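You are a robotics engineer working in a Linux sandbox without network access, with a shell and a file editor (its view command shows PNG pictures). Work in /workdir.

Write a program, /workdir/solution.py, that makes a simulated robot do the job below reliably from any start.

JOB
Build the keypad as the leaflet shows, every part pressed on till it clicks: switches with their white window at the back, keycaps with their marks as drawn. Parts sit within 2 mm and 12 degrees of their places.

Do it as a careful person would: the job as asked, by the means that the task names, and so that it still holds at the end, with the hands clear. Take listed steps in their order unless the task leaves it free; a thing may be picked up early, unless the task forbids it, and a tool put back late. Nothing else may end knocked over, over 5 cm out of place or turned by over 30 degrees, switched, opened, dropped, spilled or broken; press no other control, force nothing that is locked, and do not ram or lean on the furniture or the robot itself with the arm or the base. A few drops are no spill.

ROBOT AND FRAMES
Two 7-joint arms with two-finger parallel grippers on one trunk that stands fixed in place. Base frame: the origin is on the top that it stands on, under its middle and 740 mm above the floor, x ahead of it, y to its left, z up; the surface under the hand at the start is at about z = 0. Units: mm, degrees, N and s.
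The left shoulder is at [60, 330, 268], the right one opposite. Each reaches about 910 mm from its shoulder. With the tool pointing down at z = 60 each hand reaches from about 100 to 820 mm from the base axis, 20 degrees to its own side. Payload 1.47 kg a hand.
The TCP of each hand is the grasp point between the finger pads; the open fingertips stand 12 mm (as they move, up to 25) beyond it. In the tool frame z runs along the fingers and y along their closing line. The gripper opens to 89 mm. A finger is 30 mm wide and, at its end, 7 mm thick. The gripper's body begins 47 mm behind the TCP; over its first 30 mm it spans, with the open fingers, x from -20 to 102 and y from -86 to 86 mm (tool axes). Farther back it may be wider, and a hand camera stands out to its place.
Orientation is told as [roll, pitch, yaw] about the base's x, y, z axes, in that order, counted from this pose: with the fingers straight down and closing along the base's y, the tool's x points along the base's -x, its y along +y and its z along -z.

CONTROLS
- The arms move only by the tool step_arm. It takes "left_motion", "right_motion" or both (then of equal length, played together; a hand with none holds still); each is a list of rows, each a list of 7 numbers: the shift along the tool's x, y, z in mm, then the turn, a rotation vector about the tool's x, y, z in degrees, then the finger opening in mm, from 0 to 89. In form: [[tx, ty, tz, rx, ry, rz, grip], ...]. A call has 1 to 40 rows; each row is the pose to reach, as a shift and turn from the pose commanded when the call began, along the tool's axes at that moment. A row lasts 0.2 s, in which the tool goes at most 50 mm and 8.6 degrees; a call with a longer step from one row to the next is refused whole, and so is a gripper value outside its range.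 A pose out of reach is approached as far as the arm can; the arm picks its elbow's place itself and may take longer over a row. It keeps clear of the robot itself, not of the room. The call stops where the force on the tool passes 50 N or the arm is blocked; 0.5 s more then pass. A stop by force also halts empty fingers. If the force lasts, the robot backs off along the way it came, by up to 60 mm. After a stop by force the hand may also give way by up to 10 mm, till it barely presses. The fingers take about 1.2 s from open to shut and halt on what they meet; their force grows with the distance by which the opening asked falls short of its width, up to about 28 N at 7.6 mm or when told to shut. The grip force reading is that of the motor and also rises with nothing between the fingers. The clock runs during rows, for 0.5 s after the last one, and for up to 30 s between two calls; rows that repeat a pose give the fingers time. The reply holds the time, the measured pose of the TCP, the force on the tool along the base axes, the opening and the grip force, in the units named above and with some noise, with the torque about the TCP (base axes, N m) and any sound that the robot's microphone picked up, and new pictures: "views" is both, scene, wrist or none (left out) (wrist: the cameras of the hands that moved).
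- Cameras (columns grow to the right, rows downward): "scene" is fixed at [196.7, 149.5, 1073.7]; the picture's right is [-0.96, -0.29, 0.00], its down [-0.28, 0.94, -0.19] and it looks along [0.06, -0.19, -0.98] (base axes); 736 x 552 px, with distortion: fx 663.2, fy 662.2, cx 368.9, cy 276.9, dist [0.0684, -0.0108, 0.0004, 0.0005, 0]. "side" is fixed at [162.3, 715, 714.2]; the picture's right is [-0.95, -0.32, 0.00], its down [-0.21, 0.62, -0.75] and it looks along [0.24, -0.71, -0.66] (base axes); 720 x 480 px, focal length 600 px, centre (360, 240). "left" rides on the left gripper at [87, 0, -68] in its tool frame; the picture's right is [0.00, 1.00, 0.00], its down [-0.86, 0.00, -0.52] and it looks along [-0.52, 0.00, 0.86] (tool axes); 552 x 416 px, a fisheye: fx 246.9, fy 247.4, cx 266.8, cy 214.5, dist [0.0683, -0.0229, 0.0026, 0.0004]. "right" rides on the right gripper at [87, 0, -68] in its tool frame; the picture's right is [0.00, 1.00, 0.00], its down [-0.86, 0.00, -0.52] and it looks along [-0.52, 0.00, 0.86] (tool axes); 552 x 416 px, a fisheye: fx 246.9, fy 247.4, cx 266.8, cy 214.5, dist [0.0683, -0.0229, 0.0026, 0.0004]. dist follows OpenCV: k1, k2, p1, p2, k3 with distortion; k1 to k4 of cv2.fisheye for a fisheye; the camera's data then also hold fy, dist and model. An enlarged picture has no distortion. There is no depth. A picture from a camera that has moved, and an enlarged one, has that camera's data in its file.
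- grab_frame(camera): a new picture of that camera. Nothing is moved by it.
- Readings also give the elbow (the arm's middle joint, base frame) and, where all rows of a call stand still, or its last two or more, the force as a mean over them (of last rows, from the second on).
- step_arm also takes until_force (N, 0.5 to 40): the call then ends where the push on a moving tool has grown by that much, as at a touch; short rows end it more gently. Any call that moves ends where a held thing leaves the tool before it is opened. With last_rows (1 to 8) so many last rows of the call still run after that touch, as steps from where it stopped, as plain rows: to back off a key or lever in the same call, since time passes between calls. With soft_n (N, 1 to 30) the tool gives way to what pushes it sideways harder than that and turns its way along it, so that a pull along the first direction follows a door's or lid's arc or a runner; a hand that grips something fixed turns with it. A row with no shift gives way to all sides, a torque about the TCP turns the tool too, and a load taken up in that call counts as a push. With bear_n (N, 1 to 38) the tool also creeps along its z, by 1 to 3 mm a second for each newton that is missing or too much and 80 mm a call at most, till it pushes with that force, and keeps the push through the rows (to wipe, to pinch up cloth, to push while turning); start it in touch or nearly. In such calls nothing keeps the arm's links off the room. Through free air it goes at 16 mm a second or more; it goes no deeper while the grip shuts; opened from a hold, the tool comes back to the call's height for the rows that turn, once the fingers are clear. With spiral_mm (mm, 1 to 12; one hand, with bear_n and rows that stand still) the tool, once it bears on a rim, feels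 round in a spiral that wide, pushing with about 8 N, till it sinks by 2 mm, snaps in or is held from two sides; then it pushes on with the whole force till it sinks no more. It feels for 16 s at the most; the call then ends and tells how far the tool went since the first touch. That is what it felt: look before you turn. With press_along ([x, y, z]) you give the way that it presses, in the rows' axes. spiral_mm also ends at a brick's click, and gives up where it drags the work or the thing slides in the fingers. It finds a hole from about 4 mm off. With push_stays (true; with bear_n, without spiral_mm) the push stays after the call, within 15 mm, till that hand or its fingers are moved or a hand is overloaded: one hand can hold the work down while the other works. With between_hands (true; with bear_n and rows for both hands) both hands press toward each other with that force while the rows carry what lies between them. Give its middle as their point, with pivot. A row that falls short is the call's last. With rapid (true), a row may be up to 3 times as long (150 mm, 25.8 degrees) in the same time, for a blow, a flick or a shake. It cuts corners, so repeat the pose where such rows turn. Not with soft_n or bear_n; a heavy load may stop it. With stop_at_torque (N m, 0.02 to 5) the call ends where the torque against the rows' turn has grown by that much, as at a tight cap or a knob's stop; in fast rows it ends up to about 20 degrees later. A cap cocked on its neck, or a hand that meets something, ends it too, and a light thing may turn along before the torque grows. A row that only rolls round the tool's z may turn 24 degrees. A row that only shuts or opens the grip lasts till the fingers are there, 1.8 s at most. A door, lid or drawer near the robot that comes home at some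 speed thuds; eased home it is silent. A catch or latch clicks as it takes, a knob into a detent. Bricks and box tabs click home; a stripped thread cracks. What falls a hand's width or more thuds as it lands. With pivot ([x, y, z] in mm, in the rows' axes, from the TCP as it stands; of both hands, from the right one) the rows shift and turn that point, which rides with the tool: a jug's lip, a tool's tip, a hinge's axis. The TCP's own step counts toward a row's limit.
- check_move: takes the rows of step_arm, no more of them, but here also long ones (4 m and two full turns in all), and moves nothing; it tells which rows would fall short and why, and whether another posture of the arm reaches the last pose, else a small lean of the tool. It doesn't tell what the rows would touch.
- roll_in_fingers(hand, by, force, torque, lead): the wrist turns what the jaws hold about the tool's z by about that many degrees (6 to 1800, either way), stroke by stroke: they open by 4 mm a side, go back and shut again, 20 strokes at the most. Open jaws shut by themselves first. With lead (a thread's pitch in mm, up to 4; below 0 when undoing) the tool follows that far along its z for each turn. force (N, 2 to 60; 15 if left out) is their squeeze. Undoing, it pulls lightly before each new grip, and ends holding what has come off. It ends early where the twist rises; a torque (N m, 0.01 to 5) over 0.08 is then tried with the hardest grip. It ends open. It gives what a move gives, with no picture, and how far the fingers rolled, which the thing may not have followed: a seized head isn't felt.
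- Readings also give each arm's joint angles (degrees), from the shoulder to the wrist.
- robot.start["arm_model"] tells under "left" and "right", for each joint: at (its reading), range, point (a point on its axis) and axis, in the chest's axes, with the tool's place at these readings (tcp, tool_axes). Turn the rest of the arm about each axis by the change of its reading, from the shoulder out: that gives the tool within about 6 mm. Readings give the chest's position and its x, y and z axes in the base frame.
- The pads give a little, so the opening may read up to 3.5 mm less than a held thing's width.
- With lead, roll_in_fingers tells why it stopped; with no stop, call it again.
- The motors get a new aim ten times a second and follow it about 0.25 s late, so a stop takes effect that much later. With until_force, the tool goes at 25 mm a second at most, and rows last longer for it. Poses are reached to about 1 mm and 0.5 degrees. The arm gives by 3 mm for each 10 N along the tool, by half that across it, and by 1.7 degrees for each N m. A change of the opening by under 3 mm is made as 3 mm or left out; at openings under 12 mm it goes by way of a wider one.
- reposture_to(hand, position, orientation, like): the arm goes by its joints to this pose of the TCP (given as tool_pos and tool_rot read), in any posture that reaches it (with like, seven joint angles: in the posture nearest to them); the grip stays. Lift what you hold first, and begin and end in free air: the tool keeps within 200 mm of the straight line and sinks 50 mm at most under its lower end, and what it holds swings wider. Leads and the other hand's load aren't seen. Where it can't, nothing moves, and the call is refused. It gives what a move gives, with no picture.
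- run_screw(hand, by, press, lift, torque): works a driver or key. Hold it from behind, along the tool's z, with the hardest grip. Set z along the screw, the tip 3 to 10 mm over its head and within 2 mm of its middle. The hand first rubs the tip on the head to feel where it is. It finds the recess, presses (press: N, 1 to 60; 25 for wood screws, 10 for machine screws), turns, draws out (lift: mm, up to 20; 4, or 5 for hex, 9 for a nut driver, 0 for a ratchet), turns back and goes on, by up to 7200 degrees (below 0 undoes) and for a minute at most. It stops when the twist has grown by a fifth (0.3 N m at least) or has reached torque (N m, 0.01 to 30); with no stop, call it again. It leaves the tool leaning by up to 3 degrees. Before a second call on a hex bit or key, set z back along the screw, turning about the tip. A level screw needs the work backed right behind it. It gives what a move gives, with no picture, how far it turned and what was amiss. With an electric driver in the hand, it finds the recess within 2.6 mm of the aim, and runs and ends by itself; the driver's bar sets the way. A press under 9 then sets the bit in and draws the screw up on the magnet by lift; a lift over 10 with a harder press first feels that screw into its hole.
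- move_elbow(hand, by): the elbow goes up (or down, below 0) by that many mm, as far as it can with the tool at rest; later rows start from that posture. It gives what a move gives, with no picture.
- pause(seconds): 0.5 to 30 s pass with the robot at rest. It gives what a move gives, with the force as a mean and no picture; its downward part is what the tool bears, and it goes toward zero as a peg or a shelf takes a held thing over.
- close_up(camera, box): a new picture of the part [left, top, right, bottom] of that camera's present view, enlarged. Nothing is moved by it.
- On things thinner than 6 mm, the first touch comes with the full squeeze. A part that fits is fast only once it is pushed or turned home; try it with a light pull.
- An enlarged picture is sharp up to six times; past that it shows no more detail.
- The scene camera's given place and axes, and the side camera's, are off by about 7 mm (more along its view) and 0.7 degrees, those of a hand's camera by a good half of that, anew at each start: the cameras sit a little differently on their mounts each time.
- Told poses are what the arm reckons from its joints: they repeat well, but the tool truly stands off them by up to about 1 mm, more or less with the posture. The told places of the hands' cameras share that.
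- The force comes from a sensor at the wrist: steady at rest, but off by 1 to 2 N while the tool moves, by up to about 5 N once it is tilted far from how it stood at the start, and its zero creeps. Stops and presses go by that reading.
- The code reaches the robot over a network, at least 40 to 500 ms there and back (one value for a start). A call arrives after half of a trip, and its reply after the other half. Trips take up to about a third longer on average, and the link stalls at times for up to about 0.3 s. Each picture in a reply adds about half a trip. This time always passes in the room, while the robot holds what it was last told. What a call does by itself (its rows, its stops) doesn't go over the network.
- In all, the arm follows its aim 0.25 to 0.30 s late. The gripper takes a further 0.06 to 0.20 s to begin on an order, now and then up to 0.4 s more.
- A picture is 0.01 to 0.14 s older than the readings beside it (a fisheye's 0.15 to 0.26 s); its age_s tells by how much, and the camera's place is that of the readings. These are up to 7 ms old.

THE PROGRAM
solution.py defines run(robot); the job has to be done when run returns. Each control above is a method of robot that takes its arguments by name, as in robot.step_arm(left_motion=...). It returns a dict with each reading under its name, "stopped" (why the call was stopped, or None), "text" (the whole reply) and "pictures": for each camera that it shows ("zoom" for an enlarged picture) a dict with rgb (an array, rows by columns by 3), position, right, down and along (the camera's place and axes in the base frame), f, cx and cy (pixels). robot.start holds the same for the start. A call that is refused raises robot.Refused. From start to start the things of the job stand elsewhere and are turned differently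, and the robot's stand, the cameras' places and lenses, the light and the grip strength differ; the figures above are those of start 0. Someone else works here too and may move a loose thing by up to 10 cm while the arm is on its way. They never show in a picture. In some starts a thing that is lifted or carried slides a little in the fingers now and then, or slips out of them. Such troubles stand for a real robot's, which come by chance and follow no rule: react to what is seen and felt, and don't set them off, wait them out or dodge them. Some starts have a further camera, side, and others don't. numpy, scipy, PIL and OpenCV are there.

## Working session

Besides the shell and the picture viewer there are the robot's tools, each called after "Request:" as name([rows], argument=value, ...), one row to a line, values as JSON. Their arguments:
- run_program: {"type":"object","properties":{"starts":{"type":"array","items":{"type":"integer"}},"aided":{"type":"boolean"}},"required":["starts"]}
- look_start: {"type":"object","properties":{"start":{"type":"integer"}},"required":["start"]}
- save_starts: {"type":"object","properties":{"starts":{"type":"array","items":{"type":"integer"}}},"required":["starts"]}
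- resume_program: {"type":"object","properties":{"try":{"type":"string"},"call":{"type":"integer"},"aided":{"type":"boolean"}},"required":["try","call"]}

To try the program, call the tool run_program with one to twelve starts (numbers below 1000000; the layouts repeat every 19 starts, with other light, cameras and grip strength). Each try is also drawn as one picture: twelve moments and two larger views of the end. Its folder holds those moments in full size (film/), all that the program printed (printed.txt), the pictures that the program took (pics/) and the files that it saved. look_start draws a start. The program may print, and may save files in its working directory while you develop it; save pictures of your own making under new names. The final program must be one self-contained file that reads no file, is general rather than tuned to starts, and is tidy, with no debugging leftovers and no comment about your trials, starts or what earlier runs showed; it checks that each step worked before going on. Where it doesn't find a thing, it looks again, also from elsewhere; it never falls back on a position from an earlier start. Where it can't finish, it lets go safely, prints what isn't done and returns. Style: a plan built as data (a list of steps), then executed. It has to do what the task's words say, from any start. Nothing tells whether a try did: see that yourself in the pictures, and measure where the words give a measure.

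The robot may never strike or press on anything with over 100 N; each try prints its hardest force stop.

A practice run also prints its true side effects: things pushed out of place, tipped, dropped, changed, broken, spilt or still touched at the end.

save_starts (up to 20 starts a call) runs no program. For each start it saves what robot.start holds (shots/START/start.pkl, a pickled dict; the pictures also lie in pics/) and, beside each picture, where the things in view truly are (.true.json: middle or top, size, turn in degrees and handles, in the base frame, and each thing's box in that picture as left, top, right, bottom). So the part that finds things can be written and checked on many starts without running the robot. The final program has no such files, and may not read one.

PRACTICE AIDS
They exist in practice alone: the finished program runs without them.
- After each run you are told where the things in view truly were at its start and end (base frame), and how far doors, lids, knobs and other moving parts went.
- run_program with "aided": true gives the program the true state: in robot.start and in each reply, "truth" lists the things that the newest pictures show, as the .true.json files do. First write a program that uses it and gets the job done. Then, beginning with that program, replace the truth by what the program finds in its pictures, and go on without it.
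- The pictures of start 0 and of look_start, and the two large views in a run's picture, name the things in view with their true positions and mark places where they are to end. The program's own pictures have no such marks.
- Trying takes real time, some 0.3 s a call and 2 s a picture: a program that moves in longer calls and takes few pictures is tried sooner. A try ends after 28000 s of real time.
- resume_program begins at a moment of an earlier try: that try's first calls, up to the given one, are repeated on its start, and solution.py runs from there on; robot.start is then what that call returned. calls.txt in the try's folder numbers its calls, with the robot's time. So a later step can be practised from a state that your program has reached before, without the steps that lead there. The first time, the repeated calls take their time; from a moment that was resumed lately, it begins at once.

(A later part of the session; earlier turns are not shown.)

```bash
cd /workdir; cat src/s6_arm.py
```

```text
from s5_find import *

# ----------------------------------------------------------------------------------------------
# Keeping clear: obstacles are boxes, the robot is a set of balls and points
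# ----------------------------------------------------------------------------------------------


class Box:
    """A box of that size round a middle, both along the axes of T."""

    def __init__(self, T, size, middle=(0, 0, 0)):
        self.back, self.half = np.float32(inv(T @ pose(p=middle))), np.float32(size) / 2
        extent = np.abs(T[:3, :3]) @ self.half
        self.low, self.high = apply(T, middle) - extent, apply(T, middle) + extent

    def distances(self, columns):
        """Signed distances of points that are given as three rows of coordinates."""
        out = np.abs(self.back[:3, :3] @ columns + self.back[:3, 3:]) - self.half[:, None]
        return np.sqrt((np.maximum(out, 0) ** 2).sum(0)) + np.minimum(out.max(0), 0)

    def edge_points(self, point, reach):
        """Points 2 mm apart on those stretches of the edges that lie within reach of the point."""
        own, found = apply(self.back, point), [np.zeros((0, 3))]
        for axis, signs in itertools.product(range(3), itertools.product((-1, 1), repeat=2)):
            low, high = np.clip(own[axis] + np.array([-reach, reach]), -self.half[axis], self.half[axis])
            line = np.tile(np.insert(signs, axis, 0) * self.half, (2 + int((high - low) / 2), 1))
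            line[:, axis] = np.linspace(low, high, len(line))
            found.append(line[np.linalg.norm(line - own, axis=1) < reach])
        return apply(inv(self.back), np.vstack(found))


def span(x, y, z):
    """An upright box from its ranges."""
    ranges = np.array([x, y, z], float)
    return Box(pose(), np.ptp(ranges, axis=1), ranges.mean(1))


def boxes_of(solids, T):
    return [Box(T, np.ptp(s.corners, axis=0), (s.corners.min(0) + s.corners.max(0)) / 2) for s in solids]


def clearance(boxes, points, radii=0.0, most=60.0):
    """For each set of points (the last axis but one), the least room between their balls and the boxes."""
    columns = np.ascontiguousarray(points.reshape(-1, 3).T, np.float32)
    room, reach = np.full(columns.shape[1], np.inf, np.float32), np.max(radii) + most
    low, high = columns.min(1, initial=np.inf) - reach, columns.max(1, initial=-np.inf) + reach
    for box in boxes:
        if (box.low < high).all() and (box.high > low).all():
            near = np.flatnonzero(columns[2] < box.high[2] + reach)
            for axis in 0, 1:
                near = near[np.abs(columns[axis, near] - (box.low + box.high)[axis] / 2) < (box.high - box.low)[axis] / 2 + reach]
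            room[near] = np.minimum(room[near], box.distances(columns[:, near]))
    return np.minimum((room.reshape(points.shape[:-1]) - radii).min(-1), most)


def finger_points(opening):
    """Points on the rims of both fingers' pads, plates and backs, in the tool frame; for one opening or many."""
    pad = [(0, 1.4), (4.5, 1.4), (9, 1.4), (12.2, 1.4), (13.8, 2.2), (14.6, 4), (14.6, 9), (14.6, 15)]
    plate = [(0, 0), (4, 0), (8, 0), (12.2, 0), (14.7, 1.2), (15.9, 3.7), (15.9, 8), (15.9, 13), (15.9, 19), (15.9, 28)]
    rim = [(x, 0, back) for x, back in pad] + [(x, y, back) for x, back in plate for y in (2, 6.9)]
    rim += [(x, 13.5, back) for x, back in ((0, 12), (4.5, 12), (8.5, 12), (8.5, 20), (8.5, 28))]
    x, y, back, side = np.unique([(a * x, y, back, b) for x, y, back in rim for a in (-1, 1) for b in (-1, 1)], axis=0).T
    opening = np.asarray(opening, float)[..., None]
    return np.stack(np.broadcast_arrays(x, side * (opening / 2 + y), fingertip(opening) - back), -1)


def finger_room(points, widths, play):
    """For each set of points in the tool frame, their least distance from fingers that open from that width by play."""
    x, y, z = np.moveaxis(np.float32(points), -1, 0)
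    x, y, back = np.abs(x), np.abs(y) - np.float32(widths)[:, None] / 2, np.float32(fingertip(widths))[:, None] - z
    rooms = [np.hypot(np.maximum(np.hypot(np.maximum(x + r - wide / 2, 0), np.maximum(short + r - back, 0)) - r, 0),
                      np.maximum(np.maximum(inner - y, y - outer - play), 0)) for wide, r, inner, outer, short in FINGER]
    return np.min(rooms, (0, 2), initial=np.inf)


def hand_balls(opening):
    """The gripper behind its fingers, with the camera: rows of x, y, z and radius in the tool frame."""
    wide = opening / 2
    balls = [(0, s * y, z, r) for s in (-1, 1)
             for y, z, r in ((wide + 10, -24, 17), (wide + 27, -38, 14), (0.65 * wide + 46, -48 - 0.4 * wide, 13),
                             (28, -68, 27), (22, -100, 33), (15, -140, 38), (42, -165, 18))]
    balls += [(-48, y, z, 11) for y in (-10, 10) for z in (-88, -118)]
    balls += [(0, 0, -66, 26), (0, 0, -180, 42), (95, 0, -83, 23), (68, 0, -104, 12), (48, 0, -118, 12)]
    return np.array(balls, float)


def placed(poses, points):
    """The points in each of the poses."""
    poses = np.asarray(poses)
    return points @ np.swapaxes(poses[..., :3, :3], -1, -2) + poses[..., None, :3, 3]


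# ----------------------------------------------------------------------------------------------
# The arms
# ----------------------------------------------------------------------------------------------

CRUISE = 85.0  # height of the hand's lowest point between places
REST = np.array([0.0, -20, 0, 95, 0, 105, 0])  # the hand high in front of its own shoulder
ARM_ROOM = 10.0  # kept between an arm and the room


def above(T, extra=0.0):
    """T raised until the fingers and the hand clear what lies on the bench."""
    balls = np.vstack([hand_balls(40), [(0, 0, 10, 20)]])
    lowest = (apply(T, balls[:, :3])[:, 2] - balls[:, 3]).min()
    return shifted(T, Z * (max(0.0, CRUISE - lowest) + extra))


class Trouble(Exception):
    """A step could not be done as planned; the text says why."""


class Linkage:
    """The kinematics of one arm, counted from the posture with all joints at zero."""

    def __init__(self, start, side):
        model = start["arm_model"][side]
        chest = pose(np.array(start["chest axes"], float).T, start["chest position"])
        self.limits, self.tool = np.array(model["range"], float), tool_pose(start, side)
        self.points, self.axes = apply(chest, model["point"]), unit(np.array(model["axis"]) @ chest[:3, :3].T)
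        self.tool, self.points, self.axes = self.forward(-np.array(model["at"], float))
        self.shoulder = self.points[1]

    def forward(self, joints):
        """The tool's pose, and a point and the direction of each joint's axis."""
        R, p, points, axes = np.eye(3), np.zeros(3), [], []
        for point, axis, angle in zip(self.points, self.axes, joints):
            points.append(R @ point + p)
            axes.append(R @ axis)
            R = R @ turn(axis, angle)
            p = points[-1] - R @ point
        return pose(R, p) @ self.tool, np.array(points), np.array(axes)

    def spare(self, joints):
        """Degrees left to the nearest joint limit."""
        return np.minimum(joints - self.limits[:, 0], self.limits[:, 1] - joints).min(-1)

    def solve(self, T, joints):
        """The posture nearest to these joints that reaches T, or None."""
        joints = np.array(joints, float)
        for _ in range(30):
            now, points, axes = self.forward(joints)
            miss = np.r_[T[:3, 3] - now[:3, 3], 200 * cv2.Rodrigues(T[:3, :3] @ now[:3, :3].T)[0].ravel()]
            if np.linalg.norm(miss) < 0.3:
                return joints if self.spare(joints) > 3 else None
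            rates = np.radians(np.c_[np.cross(axes, now[:3, 3] - points), 200 * axes])
            change = rates @ np.linalg.solve(rates.T @ rates + 0.001 * np.eye(6), miss)
            joints += change * min(1.0, 20 / np.abs(change).max())
        return None

    def postures(self, T):
        """Postures that reach T, the plainest first: for each angle of the last joint the others follow."""
        last = np.arange(-168.0, 169.0, 4.0)
        hand = T[:3, :3] @ self.tool[:3, :3].T @ turns(self.axes[6], -last)
        span_ = apply(T @ inv(self.tool), self.points[6]) + hand @ (self.points[5] - self.points[6]) - self.shoulder
        length, line, across = np.linalg.norm(span_, axis=1), unit(span_), hand @ self.axes[5]
        bends = np.linspace(24.0, 181.0, 80)
        folded = self.points[3] - self.shoulder + turns(self.axes[3], bends) @ (self.points[5] - self.points[3])
        bend = np.interp(-length, -np.linalg.norm(folded, axis=1), bends, left=-90, right=270)
        elbow = turns(self.axes[3], bend)
        own_line = unit(self.points[3] - self.shoulder + elbow @ (self.points[5] - self.points[3]))
        own_forearm = elbow @ self.axes[4]
        lean, skew = (own_line * own_forearm).sum(1), (line * across).sum(1)
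        fixed = lean[:, None] * (line - skew[:, None] * across) / (1 - skew[:, None] ** 2 + 1e-9)
        free = 1 - (fixed ** 2).sum(1)
        found = []
        for side, back in itertools.product((1, -1), (1, -1)):
            forearm = fixed + side * np.sqrt(np.abs(free))[:, None] * unit(np.cross(line, across))
            upper = frames(line, forearm) @ np.swapaxes(frames(own_line, own_forearm), 1, 2)
            wrist = np.swapaxes(upper @ elbow, 1, 2) @ hand
            first = np.arctan2(back * upper[:, 1, 2], back * upper[:, 0, 2])
            third = np.arctan2(back * upper[:, 2, 1], -back * upper[:, 2, 0])
            angles = np.c_[first, back * np.arccos(np.clip(upper[:, 2, 2], -1, 1)), third, np.zeros(len(last)),
                           np.arctan2(-wrist[:, 0, 1], wrist[:, 1, 1]), np.arctan2(-wrist[:, 2, 0], wrist[:, 2, 2]),
                           np.zeros(len(last))]
            joints = np.degrees(angles) * np.round(self.axes[:, 1] + self.axes[:, 2])
            joints[:, 3], joints[:, 6] = bend, last
            found.append(joints[(free > 0) & (self.spare(joints) > 6) & (np.abs(joints[:, 0]) < 135)])
        found = np.vstack(found)
        return found[np.argsort(self.awkwardness(found))]

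    def awkwardness(self, joints):
        """Grows as the elbow swings out, the wrist turns over and a joint nears its limit."""
        return np.abs(joints[..., 2]) + 0.3 * np.abs(joints[..., 4]) + 3 * np.maximum(15 - self.spare(joints), 0)

    def balls(self, joints, opening):
        """Balls that cover the arm and the hand: their middles and radii."""
        T, points, _ = self.forward(joints)
        shoulder, elbow, wrist, hand = points[1], points[3], points[5], hand_balls(opening)
        middles = [(shoulder + elbow) / 2, elbow, 0.67 * elbow + 0.33 * wrist, 0.33 * elbow + 0.67 * wrist, wrist,
                   apply(T, (0, 0, -235))]
        return (np.vstack([middles, apply(T, hand[:, :3]), apply(T, [(0, s * (opening / 2 + 4), 8) for s in (-1, 1)])]),
                np.r_[90, 95, 90, 75, 68, 48, hand[:, 3], 22, 22])


def tool_pose(reading, side):
    R = Rotation.from_euler("xyz", reading[side + "_tool_rot"], degrees=True).as_matrix()
    return pose(R @ DOWN, reading[side + "_tool_pos"])


class Lens:
    """A hand's fisheye camera. Its mount is its pose on the tool: as told at first, then as calibrated."""

    def __init__(self, picture, tool):
        axes = Rotation.from_matrix(np.array([picture["right"], picture["down"], picture["along"]], float).T)
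        self.mount = inv(tool) @ pose(axes.as_matrix(), picture["position"])
        self.f, self.dist = np.array([picture["f"], picture["fy"]]), picture["dist"]
        self.middle, self.size = np.array([picture["cx"], picture["cy"]]), np.array(picture["rgb"].shape[1::-1])
        self.mat_colour = None

    def window(self, tool, point, radius):
        """The box of the fisheye picture that holds a ball round that point."""
        q = apply(inv(tool @ self.mount), point)
        angle = math.atan2(math.hypot(q[0], q[1]), q[2])
        bent = angle * (1 + sum(k * angle ** (2 * n + 2) for n, k in enumerate(self.dist)))
        half = np.clip(self.f[0] * radius / np.linalg.norm(q), 12, self.size[1] / 2 - 1)
        middle = np.clip(self.middle + self.f * bent * unit(q[:2]), half, self.size - 1 - half)
        return [int(round(v)) for v in (*(middle - half), *(middle + half))]


class Arm:
    """One arm with its gripper and camera."""

    def __init__(self, robot, side, room):
        self.robot, self.side, self.room, self.other = robot, side, room, None
        self.linkage = Linkage(robot.start, side)
        self.read(robot.start)
        self.lens = Lens(robot.start.get("pictures", robot.start)[side], self.tool)
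        self.aim, self.opening, self.clicks = self.tool, min(self.gap, 89.0), 0
        self.held, self.width = None, 0.0  # the part between the fingers, posed in the tool frame; its width

    def read(self, reply):
        self.tool, self.joints = tool_pose(reply, self.side), np.array(reply[self.side + "_joint angles"], float)
        self.force = np.array(reply.get(self.side + "_mean force", reply[self.side + "_force"]), float)
        self.gap = float(reply[self.side + "_finger_gap"])

    def took(self, reply, aim):
        """Takes in a move's reply; true if the move ran to its end."""
        self.read(reply)
        self.clicks += bool(re.search(r"heard.*(snap|click)", reply["text"]))
        self.aim = self.tool if reply["stopped"] else aim
        return not reply["stopped"]

    def follow(self, poses, **options):
        rows = [[*twist_between(self.aim, T).tolist(), float(self.opening)] for T in poses]
        return self.took(self.robot.step_arm(**{self.side + "_motion": rows}, **options), poses[-1])

    def move(self, T, step=30.0, rest=1, **options):
        """Goes straight to T, by that many mm a row; true if nothing stopped it."""
        start, way = self.aim, twist_between(self.aim, T)
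        count = min(40 - rest, max(1, math.ceil(max(np.linalg.norm(way[:3]) / step, np.linalg.norm(way[3:]) / 7))))
        return self.follow([twisted(start, way * (k + 1) / count) for k in range(count)] + [T] * rest, **options)

    def reach(self, T, rest=1):
        """Goes straight to T through what should be free air."""
        if not self.move(T, rest=rest):
            raise Trouble(f"the {self.side} hand was stopped at {self.tool[:3, 3].round()}")

    def settle(self, T, within=0.3, tries=5):
        """Comes as near to T as the joints' steps allow."""
        for _ in range(tries):
            miss = T[:3, 3] - self.tool[:3, 3]
            if np.linalg.norm(miss @ T[:3, :3] * (1, 1, 0.7)) < within:
                return
            self.move(pose(T[:3, :3], self.aim[:3, 3] + miss * (0.6 if np.linalg.norm(miss) < 1 else 1.0)))

    def set_fingers(self, opening):
        self.opening = opening
        self.follow([self.aim])

    def look(self, point, radius, blockers=()):
        """An enlarged picture of the ball round that point."""
        picture = self.robot.close_up(camera=self.side, box=self.lens.window(self.tool, point, radius))
        return View(picture["pictures"]["zoom"], self.tool, self.lens, [(hand_shape(self.gap), self.tool), *blockers])

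    def room_at(self, postures, opening, boxes, beside, fingers=True):
        """The least room that these postures leave to the boxes, and to the other arm in the posture beside."""
        middles, radii = zip(*[self.linkage.balls(joints, opening) for joints in postures])
        count = None if fingers else -2
        middles, radii = np.array(middles)[:, :count], radii[0][:count]
        others, sizes = self.other.linkage.balls(beside, self.other.gap)
        between = np.linalg.norm(middles[:, :, None] - others[:count], axis=-1) - radii[:, None] - sizes[:count]
        own_foot = span(*[(v - 60, v + 60) for v in self.linkage.shoulder[:2]], (0, 330))
        other_foot = span(*[(v - 65, v + 65) for v in self.other.linkage.shoulder[:2]], (0, 330))
        return min(clearance(boxes + [other_foot], middles, radii).min(), between.min() - 5,
                   clearance([own_foot], middles[:, 4:], radii[4:]).min() - 5)

    def posture_for(self, T, opening, plain=False, beside=REST):
        """A posture that reaches T, and above it, with room to spare; or None. A plain one has its elbow up."""
        walls, postures = self.room.walls(), self.linkage.postures(T)
        if plain:
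            postures = postures[(np.abs(postures[:, 2]) < 35) & (np.abs(postures[:, 4]) < 110)]
        for joints in postures[:48:3]:
            if self.room_at([joints], opening, walls, beside, fingers=False) > ARM_ROOM:
                raised = self.linkage.solve(above(T), joints)
                if raised is not None and self.room_at([raised], opening, walls, beside, fingers=False) > ARM_ROOM:
                    return joints
        return None

    def reaches(self, T, joints, beside):
        """Whether a posture near these joints reaches T, and above it, with room to spare."""
        postures = [self.linkage.solve(goal, joints) for goal in (T, above(T))]
        boxes = self.room.walls() + self.room.things()
        return all(p is not None for p in postures) and self.room_at(postures, self.opening, boxes, beside) > ARM_ROOM

    def route(self, start, end):
        """Postures, the last of them end, between which the joints can go straight; or None."""
        boxes, beside = self.room.walls() + self.room.things(), self.other.joints
        least = min(ARM_ROOM, self.room_at([start, end], self.gap, boxes, beside)) - 3
        high = np.r_[25.0, -15, 0, 115, 0, 80, (start[6] + end[6]) / 2]
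        random = np.random.default_rng(0)
        vias = [high + random.uniform(0, 1) * ((start + end) / 2 - high) + random.normal(0, 20, 7) for _ in range(80)]
        for via in [[], [high]] + [[via] for via in vias if self.linkage.spare(via) > 10]:
            stops = [start, *via, end]
            legs = [np.linspace(a, b, 3 + int(np.abs(b - a).max() / 6))[1:] for a, b in zip(stops, stops[1:])]
            if all(self.room_at(leg, self.gap, boxes, beside) > least for leg in legs):
                return stops[1:]
        return None

    def swing(self, end):
        """Moves the joints straight to that posture, in pieces if the tool would stray far from a line."""
        middle = (self.joints + end) / 2
        first, halfway, T = (self.linkage.forward(joints)[0] for joints in (self.joints, middle, end))
        if np.linalg.norm((first + T)[:3, 3] / 2 - halfway[:3, 3]) > 120 or halfway[2, 3] < min(first[2, 3], T[2, 3]) - 25:
            self.swing(middle)
            return self.swing(end)
        angles = Rotation.from_matrix(T[:3, :3] @ DOWN).as_euler("xyz", degrees=True)
        try:
            reply = self.robot.reposture_to(hand=self.side, position=T[:3, 3].tolist(),
                                            orientation=angles.tolist(), like=end.tolist())
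        except self.robot.Refused as refusal:
            raise Trouble(f"the {self.side} arm was refused its way: {refusal}") from None
        if not self.took(reply, T):
            raise Trouble(f"the {self.side} arm was stopped on its way: {reply['stopped']}")

    def rise(self, extra=0.0):
        T = above(self.aim, extra)
        if T[2, 3] > self.aim[2, 3] + 3:
            self.move(T, rest=0)

    def travel(self, T, joints):
        """Goes through free air to T in about that posture, or to above T if T is low."""
        self.rise()
        for extra in 0, 60, 130:
            start = self.linkage.solve(shifted(self.aim, Z * extra), self.joints) if extra else self.joints
            end = self.linkage.solve(above(T, extra), joints)
            stops = None if start is None or end is None else self.route(start, end)
            if stops:
                self.rise(extra)
                for posture in stops:
                    self.swing(posture)
                if extra:
                    self.move(above(T), rest=0)
                return
        raise Trouble(f"the {self.side} arm finds no clear way to {T[:3, 3].round()}")

    @property
    def parked(self):
        return np.abs(REST - self.joints).max() < 3

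    def park(self):
        """Gets out of the other arm's way."""
        if not self.parked:
            self.travel(self.linkage.forward(REST)[0], REST)

    def go(self, T, joints, alone=True):
        """Comes to rest at T. If it is to be alone there, the other arm makes way first."""
        if alone:
            self.other.park()
        self.travel(T, joints)
        self.reach(T)

    def look_from(self, places, point, radius, blockers=()):
        """Pictures of the ball round that point from those of the places that it can get to."""
        views = []
        for place in filter(None, places):
            try:
                self.go(*place)
                views.append(self.look(point, radius, blockers))
            except Trouble as trouble:
                print(f"A view is left out: {trouble}.")
        return views

    def vantage(self, point, eyes, near, yaws=None, tilts=(0, 25, -20), radius=10.0):
        """Of the tool poses that put the camera at one of the eyes, the one closest to near, and its posture.

        The view stays free of the fingers for radius degrees round the point."""
        yaws = yaw_of(near) + 180 + np.arange(0, 360, 45) if yaws is None else yaws
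        choices = []
        for yaw, tilt in itertools.product(yaws, tilts):
            R = turn(Z, yaw) @ DOWN @ turn(Y, tilt)
            for eye in eyes:
                T = pose(R, eye - R @ self.lens.mount[:3, 3])
                right, down, along = apply(inv(T @ self.lens.mount), point)
                if abs(right) < 0.6 * along and radius - 46 < math.degrees(math.atan2(down, along)) < 12 - radius:
                    distance, angle = apart(T, near)
                    choices.append((distance + 2 * angle + abs(tilt), len(choices), T))
        for _, _, T in sorted(choices):
            joints = self.posture_for(T, self.opening, plain=True) if above(T)[2, 3] < T[2, 3] + 25 else None
            if joints is not None:
                return T, joints
        return None

    def vantages_round(self, point, start=0.0, distance=205.0):
        """Up to three places that show the point from different sides."""
        ways = [turn(Z, start + a) @ turn(Y, b) @ Z for b in (30, 15) for a in range(0, 360, 45)]
        places, used = [], []
        for count, alike in [(8, 0.76)] * 3 + [(16, 0.88)] * 2:
            eyes = [point + distance * way for way in ways[:count] if all(way @ other < alike for other in used)]
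            found = self.vantage(point, eyes, places[-1][0] if places else self.tool) if len(places) < 3 else None
            if found:
                places.append(found)
                used.append(unit((found[0] @ self.lens.mount)[:3, 3] - point))
        return places
```

```bash
cd /workdir; cat src/s7_bench.py src/s8_grips.py
```

```text
from s6_arm import *

# ----------------------------------------------------------------------------------------------
# What is known of the bench
# ----------------------------------------------------------------------------------------------

FLOOR = Chart((90, 680), (-720, 720), 1.5)
NEUTRALS = ["white", "pale", "steel", "grey"]
GUISES = {"steel": NEUTRALS, "white": NEUTRALS, "black": ["black", "grey", "pale"], "mat": [],
          "yellow": ["yellow", "gold", "black"], "cloth": ["cloth", "gold", "red", "black", "yellow"]}


@dataclass(eq=False)
class Part:
    kind: str
    pose: np.ndarray
    merit: float = 1.0
    sureness: float = 0.0  # by how much its marks fit better this way round than any other

    @property
    def shape(self):
        return SHAPES[self.kind]

    @property
    def centre(self):
        return apply(self.pose, self.shape.centre)


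def footprint(view, points, z, margin):
    """The cells of the floor chart that these points' hull covers, as the view shows it on the level z."""
    cells = (view.on_level(view.pixels(points), z)[:, :2] - FLOOR.corner) / FLOOR.cell
    hull, mask = cv2.convexHull(np.int32(np.rint(cells[:, ::-1]))), np.zeros(FLOOR.xy.shape[:2], np.uint8)
    cv2.fillConvexPoly(mask, hull, 1)
    return cv2.polylines(mask, [hull], True, 1, round(2 * margin / FLOOR.cell)) > 0


def colour_maps(view, z):
    """The floor chart's cells that the view shows, how much it counts for each, and their likeness to each colour."""
    image, showing = FLOOR.picture(view, z)
    aside = np.linalg.norm(FLOOR.xy[showing] - view.camera[:2, 3], axis=1)
    return showing, np.exp(-0.5 * (aside / 110) ** 2), likeness(image[showing] / view.light)


class Bench:
    """The room round the robot, and the things on the table."""

    def __init__(self):
        self.case, self.fixtures, self.cloths = None, {}, []
        self.loose, self.lumps = [], []  # parts not yet fitted; places where something unknown lies
        self.fitted = []  # parts with their poses in the case's frame
        self.failed_grips = []  # tool poses
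        self.right, self.left, self.far = -440.0, 440.0, 470.0  # how far the table is known to be free

    def walls(self):
        """Table, walls, the post between the arms and the leaflets that lean at the far side."""
        wide, high = (-1500, 1500), (0, 1500)
        return [span(wide, wide, (-100, 0)), span(wide, (-1500, self.right), high), span(wide, (self.left, 1500), high),
                span((self.far + 220, 1500), wide, high), span((-70, 80), (-60, 60), high),
                Box(pose(turn(Y, -60), (self.far, 0, 0)), (270, 3000, 100), (135, 0, -50))]

    def on_case(self):
        return [(part.shape, self.case @ part.pose) for part in self.fitted]

    def things(self, but=None):
        """Boxes round all that lies on the table, except one part."""
        if self.case is None or not self.fixtures:
            return [span((130, 700), (-700, 700), (0, 50))]
        shapes = [*self.fixtures.items(), (CASE, self.case), *self.on_case()]
        shapes += [(part.shape, part.pose) for part in self.loose if part is not but]
        lumps = [Box(pose(p=point), (20, 20, 20)) for point in self.lumps]
        return [b for shape, T in shapes for b in boxes_of(shape.solids, T)] + lumps + self.cloths

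    def level_at(self, point):
        """The height of the surface under that point."""
        surfaces = [*self.fixtures.items(), (CASE, self.case)]
        return max([0.0] + [T[2, 3] for shape, T in surfaces
                            if (np.abs(apply(inv(T), point)[:2]) < shape.corners.max(0)[:2]).all()])

    def is_new(self, part):
        """Whether a part that seems to be seen can be there, beside the case and the parts already known."""
        known = [other.centre for other in self.loose] + [apply(T, shape.centre) for shape, T in self.on_case()]
        overlap = -clearance(boxes_of(CASE.solids[:1], self.case), apply(part.pose, part.shape.corners))
        return all(np.linalg.norm(part.centre - centre) > 5 for centre in known) and (overlap < 2.5 or part.centre[2] > PLATE_TOP - 3)

    def find_case(self, view_sets):
        """True if one of the sets of views shows the case."""
        fits = [(None, 0.0)]
        for views in filter(None, view_sets):
            T = search_level(views, CASE, PLATE_TOP, Chart((110, 560), (-400, 400), 2.0))
            fits.append(best_fit(views, CASE, [T, T @ HALF_TURN], WIDE[:9], (9, 9, 1, 0.05, 0.05, 3)))
        T, support = max(fits, key=lambda fit: fit[1])
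        if support > 0.3:
            self.case = T
        return support > 0.3

    def find_fixtures(self, views):
        for shape, z in FIXTURES.items():
            T = search_level(views, shape, z, Chart((60, 640), (-600, 600), 2.5), range(-90, 90, 3))
            T = fit_pose(views, shape, T, WIDE[:9], T, (9, 9, 1, 0.05, 0.05, 3))
            if edge_support(views, shape, T, 0.7) > 0.35:
                self.fixtures[shape] = flat_pose(*T[:2, 3], z, yaw_of(T))

    def measure_room(self, views):
        """Takes the table's extent and any cloth on it from the colours; gives the cloth's cells."""
        votes = np.zeros(FLOOR.xy.shape[:2] + (len(HUES),), np.float32)
        for view in views:
            showing, weight, like = colour_maps(view, 2.0)
            votes[showing] += weight[:, None] * like
        colours = np.where(votes.max(2) > 0, votes.argmax(2), -1)
        free = ndimage.binary_opening(np.isin(colours, [HUES.index("table"), HUES.index("mat")]), iterations=3)
        regions = ndimage.label(free)[0]
        x, y = FLOOR.xy[regions == np.bincount(regions[free]).argmax()].T
        table = FLOOR.xy[ndimage.binary_opening(colours == HUES.index("table"), iterations=3), 1]
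        self.right, self.left = np.percentile(table, [0.5, 99.5])
        self.far = float(np.median([x[y == column].max() for column in np.unique(y)[::10]]))
        regions, count = ndimage.label(ndimage.binary_opening(colours == HUES.index("cloth"), iterations=2))
        cloth = np.isin(regions, [k for k in range(1, count + 1) if (regions == k).sum() * FLOOR.cell ** 2 > 1200])
        self.cloths = []
        for area, height in (cloth, 20), (ndimage.binary_erosion(cloth, iterations=14), 45):
            x, y = FLOOR.xy[area].T
            self.cloths += [span((k * 15, k * 15 + 15), (y[x // 15 == k].min(), y[x // 15 == k].max()), (0, height))
                            for k in np.unique(x // 15)]
        return ndimage.binary_dilation(cloth, iterations=8)

    def strays(self, views, cloth, feet):
        """Points where the views show colours that belong to nothing fixed, with their strengths, strongest first."""
        total, count = np.zeros((2, *FLOOR.xy.shape[:2]))
        for view in views:
            showing, weight, like = colour_maps(view, 13.0)
            areas = [(cloth, GUISES["cloth"]), (showing, ["mat", "table"])]
            areas += [(footprint(view, apply(T, shape.corners), 13.0, 3), HUES) for shape, T in self.on_case()]
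            for shape, T in [*self.fixtures.items(), (CASE, self.case)]:
                patches = [(s.colour, s.corners) for s in shape.solids] + [(p.colour, p.polygon) for p in shape.prints]
                areas += [(footprint(view, apply(T, points), 13.0, 3), GUISES[colour]) for colour, points in patches]
            expected = np.zeros(like.shape, bool)
            for area, colours in areas:
                expected |= area[showing, None] & np.isin(HUES, colours)
            odd = np.zeros(showing.shape)
            odd[showing] = 1 - (like * expected).max(1)
            total[showing] += weight * ndimage.grey_opening(odd, 3)[showing]
            count[showing] += weight
        x, y = np.moveaxis(FLOOR.xy, -1, 0)
        bench = (x < self.far - 10) & (y > self.right + 15) & (y < self.left - 15)
        for foot in feet:
            bench &= np.linalg.norm(FLOOR.xy - foot[:2], axis=-1) > 80
        odd = ndimage.gaussian_filter(bench * total / (count + 0.02), 4.5 / FLOOR.cell)
        peaks = (odd == ndimage.maximum_filter(odd, 11)) & (odd > 0.02)
        points = [np.r_[xy, self.level_at(np.r_[xy, 0]) + 5] for xy in FLOOR.xy[peaks]]
        return sorted(zip(odd[peaks], points), key=lambda peak: -peak[0])
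from s7_bench import *

# ----------------------------------------------------------------------------------------------
# Choosing how to hold a part. Costs are plain numbers: 0 is ideal, infinity is impossible.
# ----------------------------------------------------------------------------------------------

PLAY = 3.0  # each finger's distance from a part as it comes and goes
DETOUR = 5.0  # the cost of setting a part down, or handing it over, to take it anew
GRIP = np.dtype([("pose", float, (4, 4)), ("width", float), ("cost", float), ("skew", float), ("way", int)])


def push_line(kind):
    """Where, in a part's own frame, its seat pushes back."""
    return np.array([0, 5.05 if kind == "display" else 0, 0])


def profile(shape, R, cell):
    """The cells of a shape's outline seen along the y axis of R, and how far it reaches each way in each."""
    corners = shape.corners @ R
    x, z = np.meshgrid(*[np.arange(v.min() + cell / 2, v.max(), cell) for v in corners.T[::2]])
    cells, low, high = np.c_[x.ravel(), np.zeros(x.size), z.ravel()] @ R.T, np.inf, -np.inf
    for solid in shape.solids + shape.details:
        begins, ends = solid.crossing(cells, R[None, :, 1])
        low, high = np.where(ends > begins, np.minimum(low, begins), low), np.where(ends > begins, np.maximum(high, ends), high)
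    return cells[high > low], np.float32(-low[high > low]), np.float32(high[high > low])


@functools.lru_cache(maxsize=None)
def grips(kind, cell=0.5):
    """All firm grips of a part: the tool's pose in the part's frame, the width between the pads, the cost,
    how askew they would press it into its seat, and a number that those from the same direction share."""
    rows = []
    for way, (yaw, lean) in enumerate(itertools.product((0, 90), range(-165, 181, 15))):
        R = turn(Z, yaw) @ DOWN @ turn(Y, lean)
        cells, *reaches = profile(SHAPES[kind], turn(Z, yaw) @ DOWN, cell)
        x, _, z = (cells @ R).T
        asides = np.arange(-24, 24.1, 3.0 if lean % 90 else 1.5)
        for depth in np.arange(math.floor(z.min()) + 2, z.max() + 3, 1.0 if lean % 180 else 0.5):
            inward = np.minimum(15.9 - np.abs(x - asides[:, None]), depth - z)  # from the plates' rims
            faces = [np.where(inward > 1.0, reach, -99).max(1, keepdims=True) for reach in reaches]
            touch = (inward > 1.7) & (reaches[0] > faces[0] - 0.5) & (reaches[1] > faces[1] - 0.5)
            bumps = ((inward > -0.6) & ((reaches[0] > faces[0] + 1.5) | (reaches[1] > faces[1] + 1.5))).any(1)
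            for k in np.flatnonzero(~bumps & (touch.sum(1) * cell ** 2 > 7)):
                width, middle = (faces[1] + faces[0])[k, 0], (faces[1] - faces[0])[k, 0] / 2
                hold = 1 + ((touch[k] + 0.1) * np.clip(inward[k] - 2.4, 0, 1)).sum() * cell ** 2
                skew = 0.4 * abs(x[touch[k]].mean() - push_line(kind) @ R[:, 0]) + (abs(lean) / 10 if abs(lean) < 20 else np.inf)
                rows.append((pose(R, R @ (asides[k], middle, depth - fingertip(width))), width,
                             2.5 * math.log(1 + 70 / hold) + 0.02 * abs(asides[k]), skew, way))
    return np.array(rows, GRIP)


def crowding(holds, widths, T, boxes, steepest=50):
    """The cost of the fingers' nearness to the boxes, for these holds of a part at T."""
    tools, cost = T @ holds, np.full(len(holds), np.inf)
    fine = -tools[:, 2, 2] > math.cos(math.radians(steepest))
    points = np.concatenate([finger_points(widths[fine]), finger_points(widths[fine] + 2 * PLAY)], 1)
    room = clearance(boxes, placed(tools[fine], points), most=2.0)
    near = [box.edge_points(T[:3, 3], 48) for box in boxes if box.distances(T[:3, 3:]) < 48]
    free = tools[fine][room > 0.45]
    edges = (np.vstack([np.zeros((0, 3)), *near]) - free[:, None, :3, 3]) @ free[:, :3, :3]
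    room[room > 0.45] = np.minimum(room[room > 0.45], finger_room(edges, widths[fine][room > 0.45], PLAY))
    cost[fine] = np.where(room > 0.45, (2 - room) ** 2, np.inf) + (4 * (1 + tools[fine, 2, 2]) if steepest < 180 else 0)
    return cost


def standing(kind):
    """A part's pose when it stands upright on the mat, at the origin."""
    return pose(p=Z * (MAT_TOP - SHAPES[kind].corners[:, 2].min()))


def onward_costs(bench, kind, seats, choices):
    """For each of these grips, the cost of fitting the part with it, and of standing it on the mat."""
    fitting, plumb = np.full(len(choices), np.inf), np.isfinite(choices["skew"])
    fitting[plumb] = choices["skew"][plumb] + np.min(
        [crowding(choices["pose"][plumb], choices["width"][plumb], seat, bench.things()) for seat in seats], 0)
    mat = span((-99, 99), (-99, 99), (0, MAT_TOP))
    return fitting, DETOUR + crowding(choices["pose"], choices["width"], standing(kind), [mat])


def handing_costs(choices, onward):
    """For each grip, the cost of the best one that leaves the part to another hand, from above."""
    heights = placed(choices["pose"], finger_points(choices["width"]))[..., 2]
    order = np.argsort(-heights.min(1))
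    best = np.r_[np.inf, np.minimum.accumulate((choices["cost"] + onward)[order])]
    return best[np.searchsorted(-heights.min(1)[order], -heights.max(1) - 0.7)] + DETOUR - 2


def best_of_each_way(choices, costs):
    order = np.argsort(costs)[:np.isfinite(costs).sum()]
    firsts = np.sort(np.unique(choices["way"][order], return_index=True)[1])
    return [(costs[k], choices[k]) for k in order[firsts]]


def effort(arm, T, width, beside=REST):
    """The cost for an arm of having its tool at T, and its posture for that."""
    balls = hand_balls(width + 2 * PLAY)
    clear = clearance(arm.room.things(), apply(T, balls[:, :3]), balls[:, 3], 10) > 2
    joints = arm.posture_for(T, width + 2 * PLAY, beside=beside) if clear else None
    return (np.inf if joints is None else arm.linkage.awkwardness(joints) / 25), joints


@dataclass
class Grasp:
    cost: float
    arm: Arm
    part: Part
    hold: np.ndarray  # the tool's pose in the part's frame
    width: float
    joints: np.ndarray


def resting(bench, part):
    """The part's pose, with a small error in height taken out so that it touches what it lies on."""
    gap = clearance(bench.walls()[:1] + bench.things(part), apply(part.pose, part.shape.corners))
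    return shifted(part.pose, -Z * gap) if abs(gap) < 2.5 else part.pose


def standing_places(bench, kind, count):
    """Upright poses on the mat with room all round, where both arms reach."""
    spots = apply(bench.fixtures[MAT], np.mgrid[-120:121:15, -285:286:15, 5:6].reshape(3, -1).T)
    room = clearance(bench.things()[1:], spots[:, None], most=55)
    order = np.argsort(np.abs(spots[:, :2] - (350, 0)).sum(1) - 15 * room)
    return [flat_pose(*spots[k, :2], 0, yaw) @ standing(kind) for k in order[:4 * count:4] for yaw in range(0, 360, 45)]


def plan_pick(bench, arms, parts, seats):
    """The best way to pick up one of the parts on its way to one of the seats, or None."""
    kind, options = parts[0].kind, []
    choices = grips(kind)
    fitting, setting = onward_costs(bench, kind, seats, choices)
    routes = [(fitting, seats), (setting, standing_places(bench, kind, 1)),
              (np.minimum(handing_costs(choices, np.minimum(fitting, setting)), 5 * DETOUR), [])]
    for part in parts:
        if kind == "knob":
            part.pose = part.pose @ pose(turn(Z, math.degrees(math.atan2(part.pose[2, 1], part.pose[2, 0]))))
        here = choices["cost"] + crowding(choices["pose"], choices["width"], resting(bench, part),
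                                          bench.walls() + bench.things(part))
        for failed in bench.failed_grips:
            way = inv(part.pose) @ failed
            alike = (np.abs(choices["pose"][:, :3, 1] @ way[:3, 1]) > 0.9) & (choices["pose"][:, :3, 2] @ way[:3, 2] > 0.98)
            here += DETOUR * alike * np.exp(-np.linalg.norm(choices["pose"][:, :3, 3] - way[:3, 3], axis=1) ** 2 / 72)
        options += [(cost, part, grip, goals) for onward, goals in routes
                    for cost, grip in best_of_each_way(choices, here + onward)]
    best = Grasp(np.inf, *[None] * 5)
    for cost, part, grip, goals in sorted(options, key=lambda option: option[0]):
        for arm, hold in itertools.product(arms, (grip["pose"], grip["pose"] @ HALF_TURN)):
            total = cost + 0.5 * arm.parked
            if total < best.cost:
                extra, joints = effort(arm, part.pose @ hold, grip["width"])
                if total + extra < best.cost:
                    extra += min([effort(arm, goal @ hold, grip["width"])[0] for goal in goals], default=0)
                if total + extra < best.cost:
                    best = Grasp(total + extra, arm, part, hold, grip["width"], joints)
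    return best if best.arm else None


def plan_placing(arm, places, most=np.inf):
    """Of these poses for the part in hand, the one that is easiest to reach, and the posture; or None."""
    hold, best = inv(arm.held.pose), (most, None)
    for place in places:
        cost = crowding(hold[None], np.array([arm.gap]), place, arm.room.things(), 62)[0]
        if cost < best[0]:
            extra, joints = effort(arm, place @ hold, arm.gap)
            best = min(best, (cost + extra, (place, joints)), key=lambda choice: choice[0])
    return best[1]


def plan_handover(bench, giver, seats):
    """Where the giver is to hold its part out, in which posture, and how the other hand takes it; or None."""
    kind, taker, given = giver.held.kind, giver.other, inv(giver.held.pose)
    choices = grips(kind)
    fingers = boxes_of(finger_solids(giver.gap + 2 * PLAY) + finger_solids(giver.gap), given)
    here = choices["cost"] + 0.5 * crowding(choices["pose"], choices["width"], pose(), fingers, 180)
    routes = zip(onward_costs(bench, kind, seats, choices), (seats, standing_places(bench, kind, 1)))
    options = [(cost, grip, goals) for onward, goals in routes for cost, grip in best_of_each_way(choices, here + onward)]
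    inward = -np.sign(taker.linkage.shoulder[1]) * Y
    attitudes = [turn(Z, swing) @ frames(inward * math.cos(dip) - Z * math.sin(dip), X)[:, [1, 2, 0]] @ turn(Z, roll)
                 for dip in np.radians([0, 20, 45, 70]) for swing in (0, -25, 25) for roll in range(0, 360, 45)]
    for _, grip, goals in sorted(options, key=lambda option: option[0])[:6]:
        best = np.inf, None
        for hold in grip["pose"], grip["pose"] @ HALF_TURN:
            onward = min(effort(taker, goal @ hold, grip["width"])[0] for goal in goals)
            for R in attitudes if onward < best[0] else []:
                T = pose(R) @ inv(hold)
                T[:3, 3] = 360, 0, 150
                ahead = (T @ given)[:3, 2]
                if ahead[2] < 0.1 and ahead @ inward < 0.1:
                    cost, joints = effort(giver, T @ given, giver.gap)
                    if onward + cost < best[0]:
                        extra, other = effort(taker, T @ hold, grip["width"], joints)
                        if onward + cost + extra < best[0]:
                            grasp = Grasp(cost + extra, taker, Part(kind, T), hold, grip["width"], other)
                            best = onward + cost + extra, (T @ given, joints, grasp)
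        if best[1]:
            return best[1]
    return None
```

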